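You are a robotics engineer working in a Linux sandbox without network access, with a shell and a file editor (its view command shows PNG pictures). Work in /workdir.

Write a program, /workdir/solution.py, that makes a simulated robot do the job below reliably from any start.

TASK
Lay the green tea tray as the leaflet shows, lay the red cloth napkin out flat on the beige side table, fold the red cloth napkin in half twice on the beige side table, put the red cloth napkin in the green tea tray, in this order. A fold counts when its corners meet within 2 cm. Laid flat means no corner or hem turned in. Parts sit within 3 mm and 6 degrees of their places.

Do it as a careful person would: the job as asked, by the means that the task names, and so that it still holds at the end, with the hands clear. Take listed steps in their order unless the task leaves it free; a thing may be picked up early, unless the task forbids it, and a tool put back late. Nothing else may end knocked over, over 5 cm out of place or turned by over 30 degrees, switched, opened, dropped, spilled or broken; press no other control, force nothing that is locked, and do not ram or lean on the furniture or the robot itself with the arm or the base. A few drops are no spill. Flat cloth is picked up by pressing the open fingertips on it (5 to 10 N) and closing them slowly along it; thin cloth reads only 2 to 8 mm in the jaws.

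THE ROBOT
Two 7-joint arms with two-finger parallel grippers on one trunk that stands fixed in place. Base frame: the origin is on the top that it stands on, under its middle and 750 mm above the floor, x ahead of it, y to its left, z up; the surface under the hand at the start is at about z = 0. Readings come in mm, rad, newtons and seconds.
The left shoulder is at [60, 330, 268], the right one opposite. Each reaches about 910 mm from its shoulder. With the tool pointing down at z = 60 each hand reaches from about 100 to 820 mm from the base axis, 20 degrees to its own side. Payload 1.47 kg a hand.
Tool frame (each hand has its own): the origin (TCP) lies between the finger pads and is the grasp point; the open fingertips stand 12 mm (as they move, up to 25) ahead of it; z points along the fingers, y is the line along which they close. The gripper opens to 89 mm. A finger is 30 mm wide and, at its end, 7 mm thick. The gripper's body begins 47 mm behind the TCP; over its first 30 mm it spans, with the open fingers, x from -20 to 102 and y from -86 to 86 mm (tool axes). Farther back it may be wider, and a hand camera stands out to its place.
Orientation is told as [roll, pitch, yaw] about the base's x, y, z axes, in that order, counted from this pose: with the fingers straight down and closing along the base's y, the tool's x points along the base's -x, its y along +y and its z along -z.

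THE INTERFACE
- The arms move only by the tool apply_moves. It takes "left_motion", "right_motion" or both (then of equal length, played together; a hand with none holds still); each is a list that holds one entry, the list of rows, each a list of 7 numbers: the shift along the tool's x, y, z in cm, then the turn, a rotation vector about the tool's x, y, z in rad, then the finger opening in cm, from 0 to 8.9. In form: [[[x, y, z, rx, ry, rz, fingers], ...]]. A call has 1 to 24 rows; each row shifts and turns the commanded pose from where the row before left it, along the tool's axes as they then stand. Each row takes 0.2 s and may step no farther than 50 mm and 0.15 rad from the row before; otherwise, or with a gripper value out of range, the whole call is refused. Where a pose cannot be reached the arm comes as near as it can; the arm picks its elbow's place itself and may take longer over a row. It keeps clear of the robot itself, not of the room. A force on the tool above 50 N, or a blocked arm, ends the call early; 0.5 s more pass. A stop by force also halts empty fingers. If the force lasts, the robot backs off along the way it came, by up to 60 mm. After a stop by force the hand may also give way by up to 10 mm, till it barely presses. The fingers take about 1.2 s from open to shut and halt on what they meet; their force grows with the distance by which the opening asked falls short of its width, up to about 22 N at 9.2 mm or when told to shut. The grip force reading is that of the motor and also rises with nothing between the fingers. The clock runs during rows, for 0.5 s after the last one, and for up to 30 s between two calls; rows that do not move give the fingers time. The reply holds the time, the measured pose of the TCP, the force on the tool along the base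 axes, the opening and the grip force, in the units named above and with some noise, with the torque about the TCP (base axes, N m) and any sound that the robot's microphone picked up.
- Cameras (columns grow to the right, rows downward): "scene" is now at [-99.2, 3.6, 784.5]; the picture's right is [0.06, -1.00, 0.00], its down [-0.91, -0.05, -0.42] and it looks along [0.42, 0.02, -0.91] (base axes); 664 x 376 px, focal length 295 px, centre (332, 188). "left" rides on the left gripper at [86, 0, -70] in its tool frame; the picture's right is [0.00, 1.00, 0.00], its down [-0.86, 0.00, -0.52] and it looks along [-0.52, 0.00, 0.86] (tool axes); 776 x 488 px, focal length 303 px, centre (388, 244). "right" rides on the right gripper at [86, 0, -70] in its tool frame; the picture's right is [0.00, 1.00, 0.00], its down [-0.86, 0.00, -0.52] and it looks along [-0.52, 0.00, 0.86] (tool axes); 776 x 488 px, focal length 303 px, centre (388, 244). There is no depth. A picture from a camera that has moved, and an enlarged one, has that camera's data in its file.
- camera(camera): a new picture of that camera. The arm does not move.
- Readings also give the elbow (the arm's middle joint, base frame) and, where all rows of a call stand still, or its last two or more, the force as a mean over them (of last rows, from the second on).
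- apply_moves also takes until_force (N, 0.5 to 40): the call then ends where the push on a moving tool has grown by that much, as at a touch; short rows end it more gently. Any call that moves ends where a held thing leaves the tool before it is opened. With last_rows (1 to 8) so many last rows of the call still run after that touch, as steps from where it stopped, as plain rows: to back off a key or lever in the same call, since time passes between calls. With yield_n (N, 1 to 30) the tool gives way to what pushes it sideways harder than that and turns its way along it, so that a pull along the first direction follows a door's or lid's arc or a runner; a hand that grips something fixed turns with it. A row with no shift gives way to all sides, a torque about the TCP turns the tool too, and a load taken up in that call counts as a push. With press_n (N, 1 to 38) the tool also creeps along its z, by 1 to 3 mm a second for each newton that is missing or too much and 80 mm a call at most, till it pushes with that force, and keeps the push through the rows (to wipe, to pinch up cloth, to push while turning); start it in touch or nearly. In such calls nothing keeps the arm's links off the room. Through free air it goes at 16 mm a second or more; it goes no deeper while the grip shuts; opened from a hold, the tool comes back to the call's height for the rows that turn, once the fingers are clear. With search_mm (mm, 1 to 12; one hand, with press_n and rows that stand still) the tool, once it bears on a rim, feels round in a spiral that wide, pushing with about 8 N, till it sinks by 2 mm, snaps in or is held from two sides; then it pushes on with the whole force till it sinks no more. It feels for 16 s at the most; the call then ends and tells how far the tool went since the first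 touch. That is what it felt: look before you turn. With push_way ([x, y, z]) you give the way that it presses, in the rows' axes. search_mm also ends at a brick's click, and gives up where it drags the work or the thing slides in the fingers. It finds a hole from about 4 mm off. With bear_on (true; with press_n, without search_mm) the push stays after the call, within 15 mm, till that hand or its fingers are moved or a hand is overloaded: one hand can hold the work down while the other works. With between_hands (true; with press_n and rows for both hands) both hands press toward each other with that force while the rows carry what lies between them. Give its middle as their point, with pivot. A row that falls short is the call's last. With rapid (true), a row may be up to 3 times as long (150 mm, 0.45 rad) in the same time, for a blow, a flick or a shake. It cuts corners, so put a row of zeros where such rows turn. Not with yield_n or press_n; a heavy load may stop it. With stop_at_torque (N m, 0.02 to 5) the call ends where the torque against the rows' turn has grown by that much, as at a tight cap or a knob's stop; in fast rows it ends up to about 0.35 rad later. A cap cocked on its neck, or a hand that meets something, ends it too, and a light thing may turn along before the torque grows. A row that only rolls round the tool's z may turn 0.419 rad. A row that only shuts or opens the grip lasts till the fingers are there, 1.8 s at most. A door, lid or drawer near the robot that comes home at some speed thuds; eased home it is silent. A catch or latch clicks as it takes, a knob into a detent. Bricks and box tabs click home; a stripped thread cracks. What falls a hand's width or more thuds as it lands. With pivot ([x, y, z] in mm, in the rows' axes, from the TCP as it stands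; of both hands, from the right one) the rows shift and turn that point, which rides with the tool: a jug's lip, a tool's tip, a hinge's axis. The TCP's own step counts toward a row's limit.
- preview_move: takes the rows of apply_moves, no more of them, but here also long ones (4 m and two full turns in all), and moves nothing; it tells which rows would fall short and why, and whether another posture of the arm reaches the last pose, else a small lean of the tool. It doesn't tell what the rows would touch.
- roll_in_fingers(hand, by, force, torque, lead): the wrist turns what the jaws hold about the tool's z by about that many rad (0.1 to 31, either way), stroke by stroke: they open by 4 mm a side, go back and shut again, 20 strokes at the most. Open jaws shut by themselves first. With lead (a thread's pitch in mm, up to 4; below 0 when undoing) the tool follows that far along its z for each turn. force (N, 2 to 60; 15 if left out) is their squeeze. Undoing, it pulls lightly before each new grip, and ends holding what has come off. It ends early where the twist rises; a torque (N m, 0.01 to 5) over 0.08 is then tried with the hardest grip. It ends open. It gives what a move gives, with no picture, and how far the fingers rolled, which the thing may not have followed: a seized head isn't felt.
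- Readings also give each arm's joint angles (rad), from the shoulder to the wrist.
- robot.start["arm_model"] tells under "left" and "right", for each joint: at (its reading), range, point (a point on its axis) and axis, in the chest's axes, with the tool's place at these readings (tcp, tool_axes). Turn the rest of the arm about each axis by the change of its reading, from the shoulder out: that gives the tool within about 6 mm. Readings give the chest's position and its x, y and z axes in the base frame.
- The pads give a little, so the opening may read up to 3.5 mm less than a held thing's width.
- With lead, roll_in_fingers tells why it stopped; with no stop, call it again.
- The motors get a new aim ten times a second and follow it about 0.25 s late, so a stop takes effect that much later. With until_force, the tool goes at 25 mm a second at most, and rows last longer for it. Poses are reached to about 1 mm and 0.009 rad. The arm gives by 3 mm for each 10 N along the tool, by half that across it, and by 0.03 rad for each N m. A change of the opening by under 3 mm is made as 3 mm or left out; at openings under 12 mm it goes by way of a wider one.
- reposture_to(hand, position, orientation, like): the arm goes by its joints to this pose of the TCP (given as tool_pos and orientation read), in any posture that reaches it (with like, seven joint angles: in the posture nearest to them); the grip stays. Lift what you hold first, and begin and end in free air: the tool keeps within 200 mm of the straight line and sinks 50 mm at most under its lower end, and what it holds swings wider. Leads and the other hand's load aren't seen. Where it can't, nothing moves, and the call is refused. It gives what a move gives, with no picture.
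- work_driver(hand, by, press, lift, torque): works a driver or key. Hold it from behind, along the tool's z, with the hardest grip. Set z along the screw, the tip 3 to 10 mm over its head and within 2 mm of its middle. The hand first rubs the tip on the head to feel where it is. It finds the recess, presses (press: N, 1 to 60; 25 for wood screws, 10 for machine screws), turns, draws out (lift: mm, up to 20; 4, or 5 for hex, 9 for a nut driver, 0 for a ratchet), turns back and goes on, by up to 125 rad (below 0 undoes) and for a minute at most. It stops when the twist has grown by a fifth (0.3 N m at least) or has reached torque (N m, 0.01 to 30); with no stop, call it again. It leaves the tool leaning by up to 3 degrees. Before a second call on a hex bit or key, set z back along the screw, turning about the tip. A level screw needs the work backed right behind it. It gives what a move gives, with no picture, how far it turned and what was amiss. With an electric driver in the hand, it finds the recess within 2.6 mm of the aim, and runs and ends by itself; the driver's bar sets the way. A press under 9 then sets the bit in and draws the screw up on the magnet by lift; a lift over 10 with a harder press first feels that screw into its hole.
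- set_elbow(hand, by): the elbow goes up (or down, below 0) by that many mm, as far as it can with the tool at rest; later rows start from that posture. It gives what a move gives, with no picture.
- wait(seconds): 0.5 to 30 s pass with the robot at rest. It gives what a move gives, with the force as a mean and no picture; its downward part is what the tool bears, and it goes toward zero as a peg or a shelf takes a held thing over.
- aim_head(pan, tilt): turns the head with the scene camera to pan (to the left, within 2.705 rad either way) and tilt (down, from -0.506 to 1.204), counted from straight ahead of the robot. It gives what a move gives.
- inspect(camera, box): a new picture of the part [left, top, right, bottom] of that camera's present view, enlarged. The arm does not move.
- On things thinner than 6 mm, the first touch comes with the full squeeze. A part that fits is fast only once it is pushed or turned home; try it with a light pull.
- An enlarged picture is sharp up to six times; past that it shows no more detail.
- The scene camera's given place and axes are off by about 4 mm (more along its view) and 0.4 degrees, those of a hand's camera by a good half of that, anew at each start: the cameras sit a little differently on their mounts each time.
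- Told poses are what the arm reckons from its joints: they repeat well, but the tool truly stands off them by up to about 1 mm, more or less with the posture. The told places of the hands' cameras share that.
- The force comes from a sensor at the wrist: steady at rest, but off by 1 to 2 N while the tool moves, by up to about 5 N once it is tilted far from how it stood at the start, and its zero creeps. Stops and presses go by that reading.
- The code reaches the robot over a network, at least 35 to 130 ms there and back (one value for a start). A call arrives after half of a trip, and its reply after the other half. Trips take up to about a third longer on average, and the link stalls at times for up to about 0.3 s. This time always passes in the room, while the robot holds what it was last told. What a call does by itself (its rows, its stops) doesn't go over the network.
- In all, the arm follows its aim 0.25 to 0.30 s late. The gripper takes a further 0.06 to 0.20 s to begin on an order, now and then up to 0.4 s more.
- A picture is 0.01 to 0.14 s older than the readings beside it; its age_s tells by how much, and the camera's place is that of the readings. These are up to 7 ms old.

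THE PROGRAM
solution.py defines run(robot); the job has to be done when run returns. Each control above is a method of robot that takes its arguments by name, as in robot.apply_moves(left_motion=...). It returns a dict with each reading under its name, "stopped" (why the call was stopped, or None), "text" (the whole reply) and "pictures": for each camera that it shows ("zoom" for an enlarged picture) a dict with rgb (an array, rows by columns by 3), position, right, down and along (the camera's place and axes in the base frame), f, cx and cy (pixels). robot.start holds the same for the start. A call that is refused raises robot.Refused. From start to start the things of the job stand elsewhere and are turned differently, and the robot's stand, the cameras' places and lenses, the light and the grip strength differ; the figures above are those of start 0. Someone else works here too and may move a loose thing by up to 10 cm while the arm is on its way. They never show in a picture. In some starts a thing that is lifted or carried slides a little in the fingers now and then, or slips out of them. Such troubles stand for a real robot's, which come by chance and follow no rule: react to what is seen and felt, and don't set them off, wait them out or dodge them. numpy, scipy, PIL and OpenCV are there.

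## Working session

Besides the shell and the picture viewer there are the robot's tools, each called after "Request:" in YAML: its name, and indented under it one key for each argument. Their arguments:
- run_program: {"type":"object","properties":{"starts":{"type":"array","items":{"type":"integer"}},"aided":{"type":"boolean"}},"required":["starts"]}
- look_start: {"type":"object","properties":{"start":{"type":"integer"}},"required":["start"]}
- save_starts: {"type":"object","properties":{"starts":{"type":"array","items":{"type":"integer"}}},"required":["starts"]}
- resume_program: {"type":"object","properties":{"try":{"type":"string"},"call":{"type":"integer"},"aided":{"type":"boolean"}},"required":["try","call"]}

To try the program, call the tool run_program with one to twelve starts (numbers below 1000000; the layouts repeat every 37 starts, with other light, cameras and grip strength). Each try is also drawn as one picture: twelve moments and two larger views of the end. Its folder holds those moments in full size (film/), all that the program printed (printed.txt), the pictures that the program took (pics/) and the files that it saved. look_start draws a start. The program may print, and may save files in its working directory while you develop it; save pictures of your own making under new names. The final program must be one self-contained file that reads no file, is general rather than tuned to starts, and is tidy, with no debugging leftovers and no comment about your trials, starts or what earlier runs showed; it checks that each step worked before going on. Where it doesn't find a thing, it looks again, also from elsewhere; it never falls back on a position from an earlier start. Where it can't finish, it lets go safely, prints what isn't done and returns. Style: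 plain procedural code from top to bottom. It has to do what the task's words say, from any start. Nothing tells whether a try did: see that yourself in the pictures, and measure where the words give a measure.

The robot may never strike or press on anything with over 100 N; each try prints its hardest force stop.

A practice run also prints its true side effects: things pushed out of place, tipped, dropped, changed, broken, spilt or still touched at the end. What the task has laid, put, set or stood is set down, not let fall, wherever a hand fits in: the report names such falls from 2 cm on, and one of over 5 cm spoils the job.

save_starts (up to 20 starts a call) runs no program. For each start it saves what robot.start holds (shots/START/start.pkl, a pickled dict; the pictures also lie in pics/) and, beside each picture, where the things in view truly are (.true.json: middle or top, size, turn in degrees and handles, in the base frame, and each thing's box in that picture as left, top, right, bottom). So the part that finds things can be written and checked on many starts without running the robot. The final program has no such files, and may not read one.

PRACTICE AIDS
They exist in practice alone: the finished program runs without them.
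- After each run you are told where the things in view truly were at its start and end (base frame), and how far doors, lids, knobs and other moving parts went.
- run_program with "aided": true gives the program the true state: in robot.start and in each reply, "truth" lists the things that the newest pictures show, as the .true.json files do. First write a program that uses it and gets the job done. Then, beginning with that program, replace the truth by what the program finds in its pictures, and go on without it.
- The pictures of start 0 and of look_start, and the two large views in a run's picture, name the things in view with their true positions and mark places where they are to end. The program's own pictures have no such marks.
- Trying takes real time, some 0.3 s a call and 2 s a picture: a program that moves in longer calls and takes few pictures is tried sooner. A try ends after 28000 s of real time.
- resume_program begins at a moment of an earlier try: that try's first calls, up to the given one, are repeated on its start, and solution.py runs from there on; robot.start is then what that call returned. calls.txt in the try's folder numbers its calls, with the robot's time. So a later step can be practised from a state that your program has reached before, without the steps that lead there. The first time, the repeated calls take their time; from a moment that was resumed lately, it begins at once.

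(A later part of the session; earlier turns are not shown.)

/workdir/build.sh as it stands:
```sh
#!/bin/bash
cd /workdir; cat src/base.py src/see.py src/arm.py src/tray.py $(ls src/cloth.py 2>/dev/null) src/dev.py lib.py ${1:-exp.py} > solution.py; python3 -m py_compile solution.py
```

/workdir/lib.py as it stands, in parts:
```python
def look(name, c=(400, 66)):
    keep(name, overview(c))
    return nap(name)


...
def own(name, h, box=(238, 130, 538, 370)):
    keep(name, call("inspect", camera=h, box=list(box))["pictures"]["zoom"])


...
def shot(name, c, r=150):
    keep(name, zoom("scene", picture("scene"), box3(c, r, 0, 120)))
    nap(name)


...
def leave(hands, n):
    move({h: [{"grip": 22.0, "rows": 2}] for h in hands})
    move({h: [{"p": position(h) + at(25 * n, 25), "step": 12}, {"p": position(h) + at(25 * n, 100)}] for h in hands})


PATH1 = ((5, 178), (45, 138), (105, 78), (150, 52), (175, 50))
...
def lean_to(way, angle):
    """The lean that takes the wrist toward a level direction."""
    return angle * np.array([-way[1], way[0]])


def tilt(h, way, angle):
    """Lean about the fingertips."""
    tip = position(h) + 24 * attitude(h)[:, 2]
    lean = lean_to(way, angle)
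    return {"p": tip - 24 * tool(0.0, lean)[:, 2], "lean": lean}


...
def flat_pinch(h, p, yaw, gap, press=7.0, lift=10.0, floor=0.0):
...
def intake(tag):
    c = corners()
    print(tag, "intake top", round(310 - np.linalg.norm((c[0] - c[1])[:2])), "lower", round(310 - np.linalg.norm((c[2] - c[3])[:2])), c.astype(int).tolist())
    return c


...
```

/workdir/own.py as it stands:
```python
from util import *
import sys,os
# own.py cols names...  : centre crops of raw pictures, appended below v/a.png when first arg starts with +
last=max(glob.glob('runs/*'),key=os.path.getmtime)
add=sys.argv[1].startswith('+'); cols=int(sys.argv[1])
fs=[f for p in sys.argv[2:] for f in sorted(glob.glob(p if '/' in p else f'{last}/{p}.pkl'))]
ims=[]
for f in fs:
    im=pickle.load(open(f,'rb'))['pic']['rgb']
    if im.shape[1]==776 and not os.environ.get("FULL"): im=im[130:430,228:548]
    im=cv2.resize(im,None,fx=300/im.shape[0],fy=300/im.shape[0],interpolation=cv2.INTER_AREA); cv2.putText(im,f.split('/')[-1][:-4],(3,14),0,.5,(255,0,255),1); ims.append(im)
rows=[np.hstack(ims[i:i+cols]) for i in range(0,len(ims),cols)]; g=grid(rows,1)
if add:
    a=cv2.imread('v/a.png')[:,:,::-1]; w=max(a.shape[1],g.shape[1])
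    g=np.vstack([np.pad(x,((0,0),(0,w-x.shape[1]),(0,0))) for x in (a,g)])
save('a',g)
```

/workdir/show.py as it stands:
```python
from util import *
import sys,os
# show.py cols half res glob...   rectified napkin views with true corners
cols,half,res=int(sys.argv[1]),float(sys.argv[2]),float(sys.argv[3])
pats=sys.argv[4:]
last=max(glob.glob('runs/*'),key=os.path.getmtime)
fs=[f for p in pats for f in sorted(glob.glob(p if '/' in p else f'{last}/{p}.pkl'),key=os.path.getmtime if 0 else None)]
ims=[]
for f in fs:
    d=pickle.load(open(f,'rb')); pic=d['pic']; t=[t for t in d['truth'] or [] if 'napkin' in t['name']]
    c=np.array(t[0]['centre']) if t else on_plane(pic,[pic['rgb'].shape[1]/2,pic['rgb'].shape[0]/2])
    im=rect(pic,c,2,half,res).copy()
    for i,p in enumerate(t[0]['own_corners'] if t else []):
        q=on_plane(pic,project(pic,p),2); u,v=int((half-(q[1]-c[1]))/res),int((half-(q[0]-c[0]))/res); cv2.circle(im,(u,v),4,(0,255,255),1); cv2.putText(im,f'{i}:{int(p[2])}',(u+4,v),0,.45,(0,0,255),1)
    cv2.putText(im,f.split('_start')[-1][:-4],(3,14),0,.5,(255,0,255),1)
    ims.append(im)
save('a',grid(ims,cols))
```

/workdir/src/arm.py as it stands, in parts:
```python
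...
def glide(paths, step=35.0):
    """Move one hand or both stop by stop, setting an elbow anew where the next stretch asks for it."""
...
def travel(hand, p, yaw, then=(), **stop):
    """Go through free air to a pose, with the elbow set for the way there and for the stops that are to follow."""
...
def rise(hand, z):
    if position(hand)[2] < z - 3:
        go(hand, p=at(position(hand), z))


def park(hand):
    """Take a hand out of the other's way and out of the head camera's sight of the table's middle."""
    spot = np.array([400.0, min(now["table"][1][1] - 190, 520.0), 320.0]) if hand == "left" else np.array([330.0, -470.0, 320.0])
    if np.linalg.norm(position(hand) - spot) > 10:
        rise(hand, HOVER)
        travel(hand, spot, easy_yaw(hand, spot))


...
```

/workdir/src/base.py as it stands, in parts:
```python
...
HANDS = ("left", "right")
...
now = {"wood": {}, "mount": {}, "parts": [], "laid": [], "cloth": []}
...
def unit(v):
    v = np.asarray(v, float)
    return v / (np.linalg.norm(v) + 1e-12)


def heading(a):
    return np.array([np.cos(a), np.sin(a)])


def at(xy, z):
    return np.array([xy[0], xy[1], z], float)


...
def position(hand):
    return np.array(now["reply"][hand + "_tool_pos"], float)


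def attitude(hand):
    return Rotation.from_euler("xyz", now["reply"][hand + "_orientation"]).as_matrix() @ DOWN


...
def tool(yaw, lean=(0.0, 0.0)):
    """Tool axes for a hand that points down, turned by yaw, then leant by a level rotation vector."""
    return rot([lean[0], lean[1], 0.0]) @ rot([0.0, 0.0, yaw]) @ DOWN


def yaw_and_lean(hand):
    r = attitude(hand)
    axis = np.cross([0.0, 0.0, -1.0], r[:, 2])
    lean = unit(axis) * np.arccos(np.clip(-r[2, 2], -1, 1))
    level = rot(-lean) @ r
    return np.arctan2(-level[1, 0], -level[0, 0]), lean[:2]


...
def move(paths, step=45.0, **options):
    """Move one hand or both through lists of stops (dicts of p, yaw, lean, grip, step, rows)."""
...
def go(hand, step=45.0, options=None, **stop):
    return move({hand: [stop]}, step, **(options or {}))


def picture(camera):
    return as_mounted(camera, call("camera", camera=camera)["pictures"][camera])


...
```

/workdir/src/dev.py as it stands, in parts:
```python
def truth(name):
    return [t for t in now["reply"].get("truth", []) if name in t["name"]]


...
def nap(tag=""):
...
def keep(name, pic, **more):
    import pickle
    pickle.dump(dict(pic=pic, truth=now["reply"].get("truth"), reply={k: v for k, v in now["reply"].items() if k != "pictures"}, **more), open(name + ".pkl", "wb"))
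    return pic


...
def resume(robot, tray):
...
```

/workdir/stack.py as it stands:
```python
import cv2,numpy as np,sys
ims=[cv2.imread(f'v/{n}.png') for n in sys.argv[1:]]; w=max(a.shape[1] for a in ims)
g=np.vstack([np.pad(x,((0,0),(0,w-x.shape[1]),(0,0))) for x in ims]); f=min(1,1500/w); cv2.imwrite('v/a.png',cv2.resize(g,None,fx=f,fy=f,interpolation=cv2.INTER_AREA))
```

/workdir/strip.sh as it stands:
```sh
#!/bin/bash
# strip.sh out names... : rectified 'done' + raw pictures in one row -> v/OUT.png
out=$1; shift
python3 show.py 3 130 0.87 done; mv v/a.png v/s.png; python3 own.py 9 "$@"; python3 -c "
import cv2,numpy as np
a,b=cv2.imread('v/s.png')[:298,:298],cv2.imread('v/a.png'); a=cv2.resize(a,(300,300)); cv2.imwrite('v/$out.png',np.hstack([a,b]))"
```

View /workdir/v/a.png

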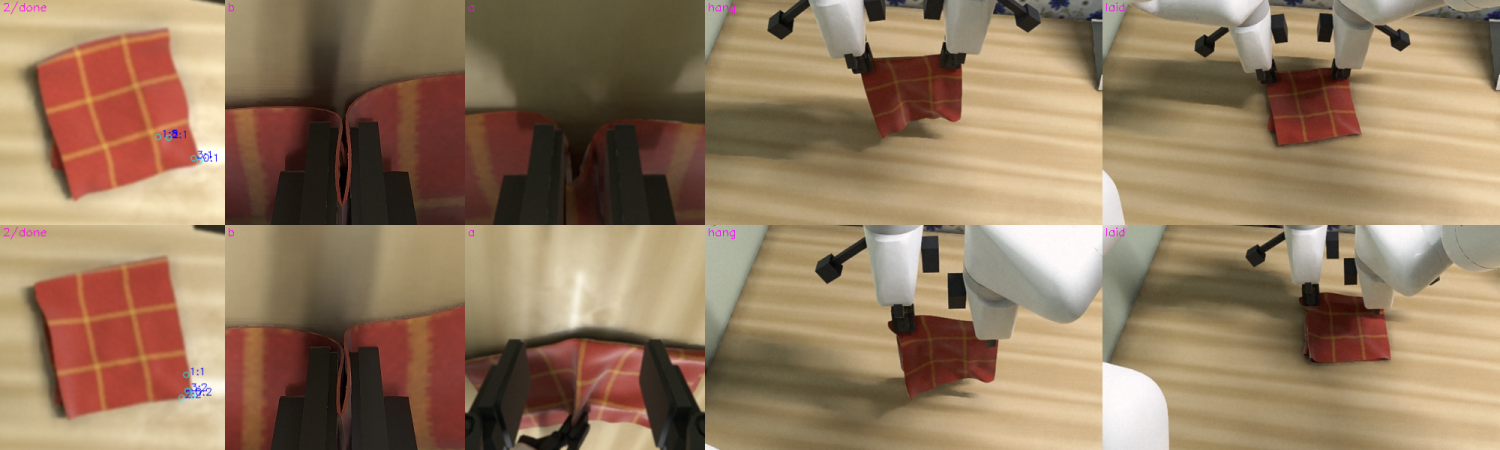

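```bash
cd /workdir; grep " 775.8 s" runs/057_start2/calls.txt
cat > exp.py <<'E'

def run(robot):
    resume(robot, (372, -434))
    u = unit(np.array([421.0, 148.0]) - np.array([441.0, -3.0]))
    n = np.array([u[1], -u[0]])
    def both(x, z, apart=0.0):
        return {h: [{"p": start[h] + at(x * n + k * apart * u, z - 35)}] for h, k in zip(HANDS, (1, -1))}
    start = {h: position(h) for h in HANDS}
    for x, z in ((0, 120), (-130, 205)):
        glide(both(x, z), 25)
    for x, z in PATH1 + ((230, 50), (290, 50), (320, 45)):
        glide(both(x - 130, z), 25)
        if x > 100:
            picture("scene"); nap(str(x))
    shot("laid", start["left"][:2] + 100 * n)
    leave(HANDS, n)
    look("done", (480, 75))
E
./build.sh
```

```text
452 775.8 s apply_moves
453 775.8 s camera
```

Request:
resume_program:
  try: "runs/057_start2"
  call: 452
  aided: true

```text
start 2: the program ran to its end; ended at 802 s after 24 calls; force stops 0; side effects: none; picture: runs/058_start2/film.png
truly, at the start (base frame, mm): wooden cup holder middle [394.0, 416.0, 8.0], turned -95.0 degrees; white tea beaker middle [663.0, 183.0, 38.0], turned -81.0 degrees; wooden cup holder middle [434.0, 253.0, 8.0], turned -144.0 degrees; white tea beaker middle [650.0, 344.0, 38.0], turned 70.0 degrees; brass sugar pot middle [401.0, 145.0, 24.0], turned -94.0 degrees; sugar pot lid middle [567.0, 171.0, 15.0], turned -111.0 degrees; red cloth napkin middle [244.0, 211.0, 25.0], its own corners [[282.0, 228.0, 1.0], [317.0, 132.0, 1.0], [291.0, 229.0, 40.0], [139.0, 255.0, 2.0]], 19% lying open; beige side table top [347.0, -104.0, 0.0], turned -90.0 degrees; tea tray top [372.0, -434.0, 4.0], turned -90.0 degrees; green tea tray middle [372.0, -434.0, 10.0],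 turned -90.0 degrees
truly, at the end (base frame, mm): wooden cup holder middle [479.0, -356.0, 12.0], turned -35.0 degrees; white tea beaker middle [481.0, -513.0, 47.0], turned 13.0 degrees; wooden cup holder middle [480.0, -513.0, 12.0], turned -64.0 degrees; white tea beaker middle [480.0, -355.0, 47.0], turned 142.0 degrees; brass sugar pot middle [480.0, -434.0, 28.0], turned 172.0 degrees; sugar pot lid middle [480.0, -434.0, 60.0], turned 156.0 degrees; red cloth napkin middle [577.0, 89.0, 5.0], its own corners [[512.0, -3.0, 2.0], [532.0, 6.0, 1.0], [508.0, 10.0, 2.0], [516.0, 3.0, 2.0]], 26% lying open; beige side table top [347.0, -104.0, 0.0], turned -90.0 degrees; tea tray top [373.0, -434.0, 4.0], turned -90.0 degrees; green tea tray middle [373.0, -434.0, 10.0], turned -90.0 degrees; tea tray leaflet middle [649.0, -489.0, 133.0], turned -91.0 degrees
105 nap [[310, -26, 5], [344, 2, 5], [333, -10, 1], [315, -19, 8]] top 77.0 open 0.2 {}
150 nap [[346, -26, 1], [366, -15, 1], [342, -12, 2], [350, -20, 1]] top 51.0 open 0.21 {}
175 nap [[370, -22, 1], [389, -12, 1], [366, -9, 2], [374, -16, 1]] top 49.0 open 0.21 {}
230 nap [[426, -16, 1], [445, -5, 1], [421, -2, 2], [429, -10, 1]] top 49.0 open 0.21 {}
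290 nap [[485, -8, 1], [504, 2, 1], [480, 6, 2], [488, -2, 1]] top 49.0 open 0.21 {}
320 nap [[512, -4, 2], [532, 6, 1], [508, 10, 2], [516, 2, 1]] top 43.0 open 0.21 {}
laid nap [[512, -4, 2], [532, 6, 1], [508, 10, 2], [516, 2, 1]] top 43.0 open 0.21 {}
done nap [[512, -3, 2], [532, 6, 1], [508, 10, 2], [516, 3, 2]] top 31.0 open 0.26 {}
```

```bash
cd /workdir
cat >> lib.py <<'E'


def tips(h):
    return position(h) + 24 * attitude(h)[:, 2]


def held_at(tip, lean):
    return {"p": tip - 24 * tool(0.0, lean)[:, 2], "lean": np.asarray(lean, float)}
E
cat > exp.py <<'E'

def run(robot):
    resume(robot, (372, -434))
    u = unit(np.array([421.0, 148.0]) - np.array([441.0, -3.0]))
    n = np.array([u[1], -u[0]])
    start = {h: tips(h)[:2] for h in HANDS}
    def both(x, z, left, right, out=0.0):
        return {h: [held_at(at(start[h] + x * n, z), lean_to(n, l) + lean_to(k * u, out))] for h, k, l in zip(HANDS, (1, -1), (left, right))}
    for a in ((0, 100, .25, -.25), (-100, 180, .25, -.25), (-100, 180, .25, -.25, .2), (-100, 180, -.25, .25, .2), (-160, 180, -.25, .25)):
        glide(both(*a), 25)
    for a in ((-155, 153, -.25, .25), (-115, 113, -.2, .3), (-55, 53, 0, .5), (-10, 27, .2, .7), (10, 20, .3, .8)):
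        glide(both(*a), 25)
        picture("scene"); nap(str(a)); print(yaw_and_lean("right"), tips("right"))
    shot("laid", start["left"][:2] - 50 * n)
    own("b", "right", (188, 0, 588, 400))
    leave(HANDS, n)
    look("done", (380, 75))
E
./build.sh
```

```text
(no output)
```

Request:
resume_program:
  try: "runs/057_start2"
  call: 452
  aided: true

```text
start 2: the program ran to its end; ended at 802 s after 26 calls; force stops 0; side effects: none; picture: runs/059_start2/film.png
truly, at the start (base frame, mm): wooden cup holder middle [394.0, 416.0, 8.0], turned -95.0 degrees; white tea beaker middle [663.0, 183.0, 38.0], turned -81.0 degrees; wooden cup holder middle [434.0, 253.0, 8.0], turned -144.0 degrees; white tea beaker middle [650.0, 344.0, 38.0], turned 70.0 degrees; brass sugar pot middle [401.0, 145.0, 24.0], turned -94.0 degrees; sugar pot lid middle [567.0, 171.0, 15.0], turned -111.0 degrees; red cloth napkin middle [244.0, 211.0, 25.0], its own corners [[282.0, 228.0, 1.0], [317.0, 132.0, 1.0], [291.0, 229.0, 40.0], [139.0, 255.0, 2.0]], 19% lying open; beige side table top [347.0, -104.0, 0.0], turned -90.0 degrees; tea tray top [372.0, -434.0, 4.0], turned -90.0 degrees; green tea tray middle [372.0, -434.0, 10.0], turned -90.0 degrees
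truly, at the end (base frame, mm): wooden cup holder middle [479.0, -356.0, 12.0], turned -35.0 degrees; white tea beaker middle [481.0, -513.0, 47.0], turned 13.0 degrees; wooden cup holder middle [480.0, -513.0, 12.0], turned -64.0 degrees; white tea beaker middle [480.0, -355.0, 47.0], turned 142.0 degrees; brass sugar pot middle [480.0, -434.0, 28.0], turned 172.0 degrees; sugar pot lid middle [480.0, -434.0, 60.0], turned 156.0 degrees; red cloth napkin middle [392.0, 68.0, 5.0], its own corners [[325.0, -19.0, 1.0], [341.0, 19.0, 5.0], [316.0, -2.0, 1.0], [324.0, -14.0, 2.0]], 26% lying open; beige side table top [347.0, -104.0, 0.0], turned -90.0 degrees; tea tray top [373.0, -434.0, 4.0], turned -90.0 degrees; green tea tray middle [373.0, -434.0, 10.0], turned -90.0 degrees; tea tray leaflet middle [649.0, -489.0, 133.0], turned -91.0 degrees
(-155, 153, -0.25, 0.25) nap [[270, -31, 26], [300, -12, 27], [288, -9, 9], [266, -19, 24]] top 177.0 open 0.07 {}
(np.float64(1.701871804576595), array([-0.03,  0.25])) [284.2   -7.22 151.88]
(-115, 113, -0.2, 0.3) nap [[273, -30, 1], [320, -5, 1], [285, -9, 1], [276, -18, 2]] top 138.0 open 0.13 {}
(np.float64(1.703), array([-0.04,  0.29])) [324.28  -0.52 113.24]
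(-55, 53, 0, 0.5) nap [[280, -28, 1], [312, 13, 6], [285, -7, 1], [286, -18, 2]] top 79.0 open 0.2 {}
(np.float64(1.7040277626153926), array([-0.06,  0.5 ])) [382.42   6.06  52.97]
(-10, 27, 0.2, 0.7) nap [[306, -21, 1], [327, 17, 7], [302, -4, 1], [306, -15, 2]] top 51.0 open 0.23 {}
(np.float64(1.7039015128221087), array([-0.1,  0.7])) [427.45  12.27  27.37]
(10, 20, 0.3, 0.8) nap [[325, -19, 1], [341, 18, 5], [316, -2, 1], [324, -14, 2]] top 43.0 open 0.24 {}
(np.float64(1.698), array([-0.1 ,  0.79])) [447.99  15.12  19.41]
laid nap [[325, -19, 1], [341, 19, 5], [316, -2, 1], [324, -13, 2]] top 43.0 open 0.24 {}
done nap [[325, -19, 1], [341, 19, 5], [316, -2, 1], [324, -14, 2]] top 27.0 open 0.26 {}
```

```bash
cd /workdir; ./strip.sh c b laid; python3 stack.py c
```

```text
(no output)
```

View /workdir/v/a.png

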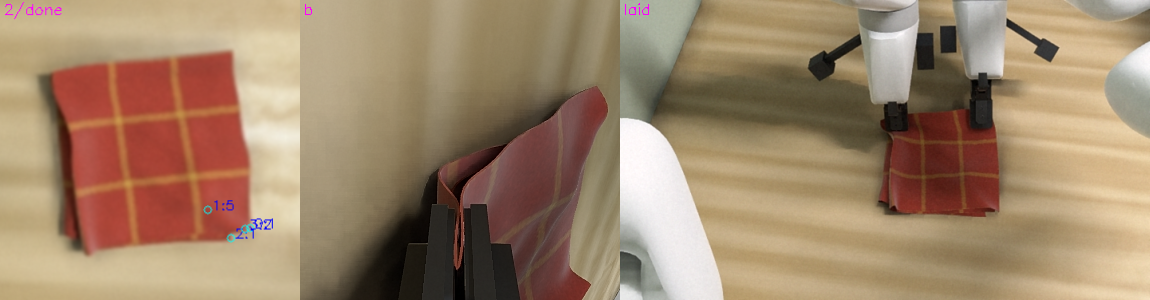

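```bash
cd /workdir
cat >> lib.py <<'E'


SHALLOW = ((0, 170), (60, 148), (150, 112), (230, 45), (260, 22), (280, 20))


def fold_two(a, b, s=1, bias=11.0, gap=66.0, inset=15.0, back=150.0, path=SHALLOW):
    u = unit(a - b)
    phi = np.arctan2(u[1], u[0])
    n = s * heading(phi - np.pi / 2)
    b = b - bias * n
    park("left")
    rise("right", 80)
    travel("right", at(b + inset * u, 80), phi, then=[{"p": at(b, 25)}], grip=gap)
    flat_pinch("right", b + inset * u, phi, gap, floor=3.0, lift=6)
    c = intake("wide")
    print("leaves", ((c[:, :2] - position("right")[:2]) @ n).round())
    own("b", "right")
    move({"right": [tilt("right", -s * n, 0.5)]})
    tip = tips("right")[:2]
    travel("left", at(tip + 200 * u, 130), phi - np.pi, then=[{"p": at(tip + 120 * u, 25)}], grip=60.0)
    keep("a", picture("left"))
    A = tip + u * 124
    go("left", p=at(A, 70), step=10, options={"until_force": 6.0})
    flat_pinch("left", A, phi - np.pi, 56.0, floor=3.0, lift=6)
    start = {h: tips(h)[:2] for h in HANDS}
    def both(x, z):
        return {h: [held_at(at(start[h] + x * n, z), lean_to(s * n, l))] for h, l in zip(HANDS, (0.25, -0.25))}
    glide(both(0, 10), 25)
    print("GRIPPED", now["reply"]["clock"])
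    for x, z in ((0, 100), (0, 185), (-back, 185)):
        glide(both(x, z), 25)
    shot("hang", A - back * n)
    for x, z in path:
        glide(both(x - back, z), 25)
        picture("scene"); spread_of(str(x), n, u)
    shot("laid", A + 50 * n)
    leave(HANDS, n)
    look("done", A - 60 * u + (path[-1][0] - back - 80) * n)
    spread_of("done", n, u)


def spread_of(tag, n, u):
    c = np.array(truth("napkin")[0]["own_corners"])
    d = c - c[0]
    print(tag, "along", (d[:, :2] @ n).round(), "across", (d[:, :2] @ u).round(), "z", c[:, 2], "max", round(max(np.linalg.norm(p - q) for p in c for q in c)))
E
cat > exp.py <<'E'

def run(robot):
    resume(robot, (372, -434))
    fold_two(np.array([421.0, 148.0]), np.array([439.0, -3.0]))
E
./build.sh
```

```text
(no output)
```

Request:
resume_program:
  try: "runs/034_start2"
  call: 421
  aided: true

```text
start 2: the program ran to its end; ended at 774 s after 48 calls; force stops 0; side effects: none; picture: runs/060_start2/film.png
truly, at the start (base frame, mm): wooden cup holder middle [394.0, 416.0, 8.0], turned -95.0 degrees; white tea beaker middle [663.0, 183.0, 38.0], turned -81.0 degrees; wooden cup holder middle [434.0, 253.0, 8.0], turned -144.0 degrees; white tea beaker middle [650.0, 344.0, 38.0], turned 70.0 degrees; brass sugar pot middle [401.0, 145.0, 24.0], turned -94.0 degrees; sugar pot lid middle [567.0, 171.0, 15.0], turned -111.0 degrees; red cloth napkin middle [244.0, 211.0, 25.0], its own corners [[282.0, 228.0, 1.0], [317.0, 132.0, 1.0], [291.0, 229.0, 40.0], [139.0, 255.0, 2.0]], 19% lying open; beige side table top [347.0, -104.0, 0.0], turned -90.0 degrees; tea tray top [372.0, -434.0, 4.0], turned -90.0 degrees; green tea tray middle [372.0, -434.0, 10.0], turned -90.0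 degrees
truly, at the end (base frame, mm): wooden cup holder middle [479.0, -356.0, 12.0], turned -35.0 degrees; white tea beaker middle [481.0, -513.0, 47.0], turned 13.0 degrees; wooden cup holder middle [480.0, -513.0, 12.0], turned -64.0 degrees; white tea beaker middle [480.0, -355.0, 47.0], turned 142.0 degrees; brass sugar pot middle [480.0, -434.0, 28.0], turned 172.0 degrees; sugar pot lid middle [480.0, -434.0, 60.0], turned 156.0 degrees; red cloth napkin middle [486.0, 92.0, 5.0], its own corners [[427.0, 6.0, 7.0], [429.0, 0.0, 1.0], [370.0, 58.0, 4.0], [400.0, 53.0, 8.0]], 30% lying open; beige side table top [347.0, -104.0, 0.0], turned -90.0 degrees; tea tray top [373.0, -434.0, 4.0], turned -90.0 degrees; green tea tray middle [373.0, -434.0, 10.0], turned -90.0 degrees; tea tray leaflet middle [649.0, -489.0, 133.0], turned -91.0 degrees
pinched t 726.7 r [426.0, 11.3, 28.3] [0.002, 0.0, 1.684] F [0.4, 0.0, 0.2] w 12.5 23.2 
wide intake top 55 lower 43 [[316, -40, 1], [567, 4, 13], [581, 14, 1], [318, -31, 1]]
leaves [-115.  139.  154. -112.]
pinched t 748.7 l [412.4, 134.9, 29.0] [0.0, -0.002, -1.456] F [-0.1, -2.3, -0.1] w 2.7 23.5 
GRIPPED 749.8
hang nap [[276, -9, 54], [312, -8, 47], [275, 34, 1], [262, 38, 34]] top 204.0 open 0.09 {}
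0 along [ 0. 24. -5. -4.] across [ 0. -8. 39. 48.] z [39. 30.  1. 21.] max 63
60 along [  0.  23. -50. -28.] across [  0. -10.  35.  41.] z [16.  7.  3.  6.] max 86
150 along [  0.   5. -53. -26.] across [ 0. -8. 46. 46.] z [1. 1. 5. 5.] max 79
230 along [  0.   6. -49. -20.] across [ 0. -8. 54. 49.] z [7. 1. 3. 8.] max 83
260 along [  0.   2. -51. -21.] across [ 0. -6. 58. 51.] z [7. 1. 3. 8.] max 84
280 along [  0.   0. -51. -22.] across [ 0. -6. 58. 50.] z [6. 1. 4. 8.] max 83
laid nap [[428, 6, 6], [430, 0, 1], [370, 58, 4], [400, 54, 8]] top 40.0 open 0.26 {}
done nap [[427, 6, 7], [429, 0, 1], [370, 58, 4], [400, 53, 8]] top 37.0 open 0.3 {}
done along [  0.   1. -50. -21.] across [ 0. -6. 58. 50.] z [7. 1. 4. 8.] max 83
```

```bash
cd /workdir; ./strip.sh c b a hang laid; python3 stack.py c
```

```text
(no output)
```

View /workdir/v/a.png

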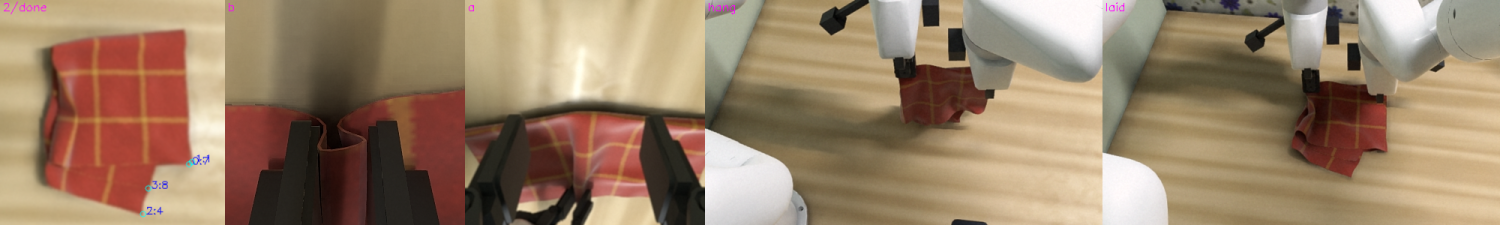

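```bash
cd /workdir && ls && wc -l src/*.py lib.py exp.py && cat build.sh && cat src/base.py
```

```text
__pycache__
build.sh
exp.py
kin.py
last.sh
leaf.py
lib.py
mont.py
own.py
pics
runs
sheet.py
shots
show.py
side.sh
solution.py
src
stack.py
start0
strip.sh
t1.py
t2.py
t3.py
t4.py
t5.py
t6.py
t7.py
t8.py
t9.py
tl.py
util.py
v
  183 src/arm.py
  215 src/base.py
   38 src/cloth.py
   81 src/dev.py
  222 src/see.py
  304 src/tray.py
  367 lib.py
    4 exp.py
 1414 total
#!/bin/bash
cd /workdir; cat src/base.py src/see.py src/arm.py src/tray.py $(ls src/cloth.py 2>/dev/null) src/dev.py lib.py ${1:-exp.py} > solution.py; python3 -m py_compile solution.py
import time

import cv2
import numpy as np
from scipy import ndimage
from scipy.optimize import least_squares
from scipy.spatial.transform import Rotation

HANDS = ("left", "right")
SHOULDER = {"left": np.array([60.0, 330.0]), "right": np.array([60.0, -330.0])}
DOWN = np.diag([-1.0, 1.0, -1.0])
OPEN = 89.0
PARTS = {
    "pot": {"rims": ((27.0, 48.0), (25.0, 48.0)), "height": 48.0, "width": 54.0, "tips": 20.0, "sink": 0.0, "seat": 0.0},
    "lid": {"rims": ((28.0, 9.0),), "height": 30.0, "width": 16.0, "tips": 16.0, "sink": 7.0, "on": "pot", "seat": 41.0},
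    "holder": {"rims": ((30.0, 15.0), (22.5, 15.0)), "height": 15.0, "width": 60.0, "tips": 8.5, "sink": 0.0, "seat": 0.0},
    "beaker": {"rims": ((27.8, 76.0), (25.5, 76.0)), "height": 76.0, "width": 55.0, "tips": 50.0, "sink": 11.0, "on": "holder", "seat": 5.0},
}
RING = ((36.55, 0.0), (34.25, 0.0))
RING_PITCH = 78.9
SPOKE = np.linspace(-6.0, 6.0, 97)
RING_AHEAD = 107.5
TRAY = (157.5, 125.0)
TRAY_FLOOR = 4.0
FOREARM = (78.0, 48.0)
SETTING = (("pot", 1), ("lid", 1), ("holder", 0), ("holder", 2), ("beaker", 0), ("beaker", 2))
HOVER = 140.0
REACH = 670.0
now = {"wood": {}, "mount": {}, "parts": [], "laid": [], "cloth": []}


def rot(v):
    return Rotation.from_rotvec(v).as_matrix()


def rotvec(m):
    return Rotation.from_matrix(m).as_rotvec()


def wrap(a):
    return (a + np.pi) % (2 * np.pi) - np.pi


def unit(v):
    v = np.asarray(v, float)
    return v / (np.linalg.norm(v) + 1e-12)


def heading(a):
    return np.array([np.cos(a), np.sin(a)])


def at(xy, z):
    return np.array([xy[0], xy[1], z], float)


def pairs(items):
    return zip(items[:-1], items[1:])


def call(name, **args):
    reply = getattr(now["robot"], name)(**args)
    now["reply"] = {**now["reply"], **reply}
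    return reply


def position(hand):
    return np.array(now["reply"][hand + "_tool_pos"], float)


def attitude(hand):
    return Rotation.from_euler("xyz", now["reply"][hand + "_orientation"]).as_matrix() @ DOWN


def width(hand):
    return now["reply"][hand + "_gripper_width"]


def force(hand):
    return np.array(now["reply"][hand + "_wrist_force"], float)


def azimuth(hand, p):
    d = np.asarray(p)[:2] - SHOULDER[hand]
    return np.arctan2(d[1], d[0])


def tool(yaw, lean=(0.0, 0.0)):
    """Tool axes for a hand that points down, turned by yaw, then leant by a level rotation vector."""
    return rot([lean[0], lean[1], 0.0]) @ rot([0.0, 0.0, yaw]) @ DOWN


def yaw_and_lean(hand):
    r = attitude(hand)
    axis = np.cross([0.0, 0.0, -1.0], r[:, 2])
    lean = unit(axis) * np.arccos(np.clip(-r[2, 2], -1, 1))
    level = rot(-lean) @ r
    return np.arctan2(-level[1, 0], -level[0, 0]), lean[:2]


def twist(hand, p, yaw):
    """How far the wrist is from its stop: both 0 and 2 pi are out of range."""
    return (azimuth(hand, p) - yaw) % (2 * np.pi)


def joints(hand):
    return np.array(now["reply"][hand + "_joint angles"], float)


def skeleton(hand, angles):
    """For given joint angles: a point on each joint's axis, the axes, and the tool's place and axes."""
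    model = now["arm"][hand]
    turned, shift, points, axes = np.eye(3), np.zeros(3), [], []
    for point, axis, change in zip(model["point"], model["axis"], np.asarray(angles) - model["at"]):
        points.append(turned @ point + shift)
        axes.append(turned @ axis)
        turn = rot(unit(axes[-1]) * change)
        turned, shift = turn @ turned, turn @ (shift - points[-1]) + points[-1]
    return np.array(points) + now["chest"], np.array(axes), turned @ model["tcp"] + shift + now["chest"], turned @ model["tool_axes"]


def plan(hand, stops):
    """Unwrapped states [x, y, z, yaw, lean x, lean y, opening], from the present one through the stops."""
    p = position(hand)
    yaw, lean = yaw_and_lean(hand)
    wrist = now["reply"][hand + "_joint angles"][6]
    w = np.pi + (wrist if hand == "right" else -wrist)
    yaw = azimuth(hand, p) - w + wrap(yaw - azimuth(hand, p) + w)
    states = [np.array([*p, yaw, *lean, now["grip"][hand]])]
    for stop in stops:
        s = states[-1].copy()
        s[:3] = stop.get("p", s[:3])
        if "yaw" in stop:
            s[3] = azimuth(hand, s) - twist(hand, s, stop["yaw"])
        s[3] += stop.get("turn", 0.0)
        s[4:6] = stop.get("lean", s[4:6])
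        s[6] = stop.get("grip", s[6])
        states.append(s)
    return states


def rows_for(hand, states):
    rows = []
    for a, b in pairs(states):
        ra, rb = tool(a[3], a[4:6]), tool(b[3], b[4:6])
        rows.append([*(ra.T @ (b[:3] - a[:3]) / 10), *rotvec(ra.T @ rb), b[6] / 10])
    return [[float(v) for v in row] for row in rows]


def move(paths, step=45.0, **options):
    """Move one hand or both through lists of stops (dicts of p, yaw, lean, grip, step, rows)."""
    plans = {h: plan(h, stops) for h, stops in paths.items()}
    tracks = {h: [plans[h][0]] for h in plans}
    for k in range(max(len(s) for s in paths.values())):
        count = 1
        for h, stops in paths.items():
            if k < len(stops):
                d = plans[h][k + 1] - plans[h][k]
                turn = np.hypot(d[3], np.linalg.norm(d[4:6]))
                count = max(count, np.linalg.norm(d[:3]) / stops[k].get("step", step), turn / 0.14, stops[k].get("rows", 1))
        count = int(np.ceil(count - 1e-6))
        for h in plans:
            a, b = plans[h][min(k, len(paths[h]))], plans[h][min(k + 1, len(paths[h]))]
            tracks[h] += [a + (b - a) * (i + 1) / count for i in range(count)]
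    rows = {h: rows_for(h, tracks[h]) for h in plans}
    total = len(next(iter(rows.values())))
    for i in range(0, total, 24):
        reply = call("apply_moves", **{h + "_motion": [rows[h][i:i + 24]] for h in rows}, **options)
        for h in rows:
            now["grip"][h] = float(tracks[h][min(i + 24, total)][6])
        if reply["stopped"]:
            break
    return reply


def go(hand, step=45.0, options=None, **stop):
    return move({hand: [stop]}, step, **(options or {}))


def picture(camera):
    return as_mounted(camera, call("camera", camera=camera)["pictures"][camera])


def as_mounted(camera, pic):
    return remounted({**pic, "camera": camera}, now["mount"].get(camera, np.zeros(6)))


def project(pic, points):
    d = np.asarray(points, float) - pic["position"]
    depth = np.maximum(d @ pic["along"], 1e-3)
    return np.stack([pic["cx"] + pic["f"] * (d @ pic["right"]) / depth, pic["cy"] + pic["f"] * (d @ pic["down"]) / depth], -1)


def rays(pic, pixels):
    pixels = np.asarray(pixels, float)
    u, v = (pixels[..., :1] - pic["cx"]) / pic["f"], (pixels[..., 1:] - pic["cy"]) / pic["f"]
    return u * pic["right"] + v * pic["down"] + pic["along"]


def on_plane(pic, pixels, z=0.0):
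    d = rays(pic, pixels)
    return pic["position"] + d * ((z - pic["position"][2]) / d[..., 2:])


def zoom(camera, pic, points, margin=8):
    uv = project(pic, points)
    h, w = pic["rgb"].shape[:2]
    lo, hi = np.maximum(uv.min(0) - margin, 0), np.minimum(uv.max(0) + margin, [w, h])
    return as_mounted(camera, call("inspect", camera=camera, box=[int(v) for v in (*lo, *hi)])["pictures"]["zoom"])


def begin(robot):
    now.update(robot=robot, reply=robot.start, arm=robot.start["arm_model"], chest=np.array(robot.start["chest position"], float))
    now["grip"] = {h: OPEN if width(h) > 85 else (0.0 if robot.start[h + "_grip_force"] > 5 else width(h)) for h in HANDS}
```

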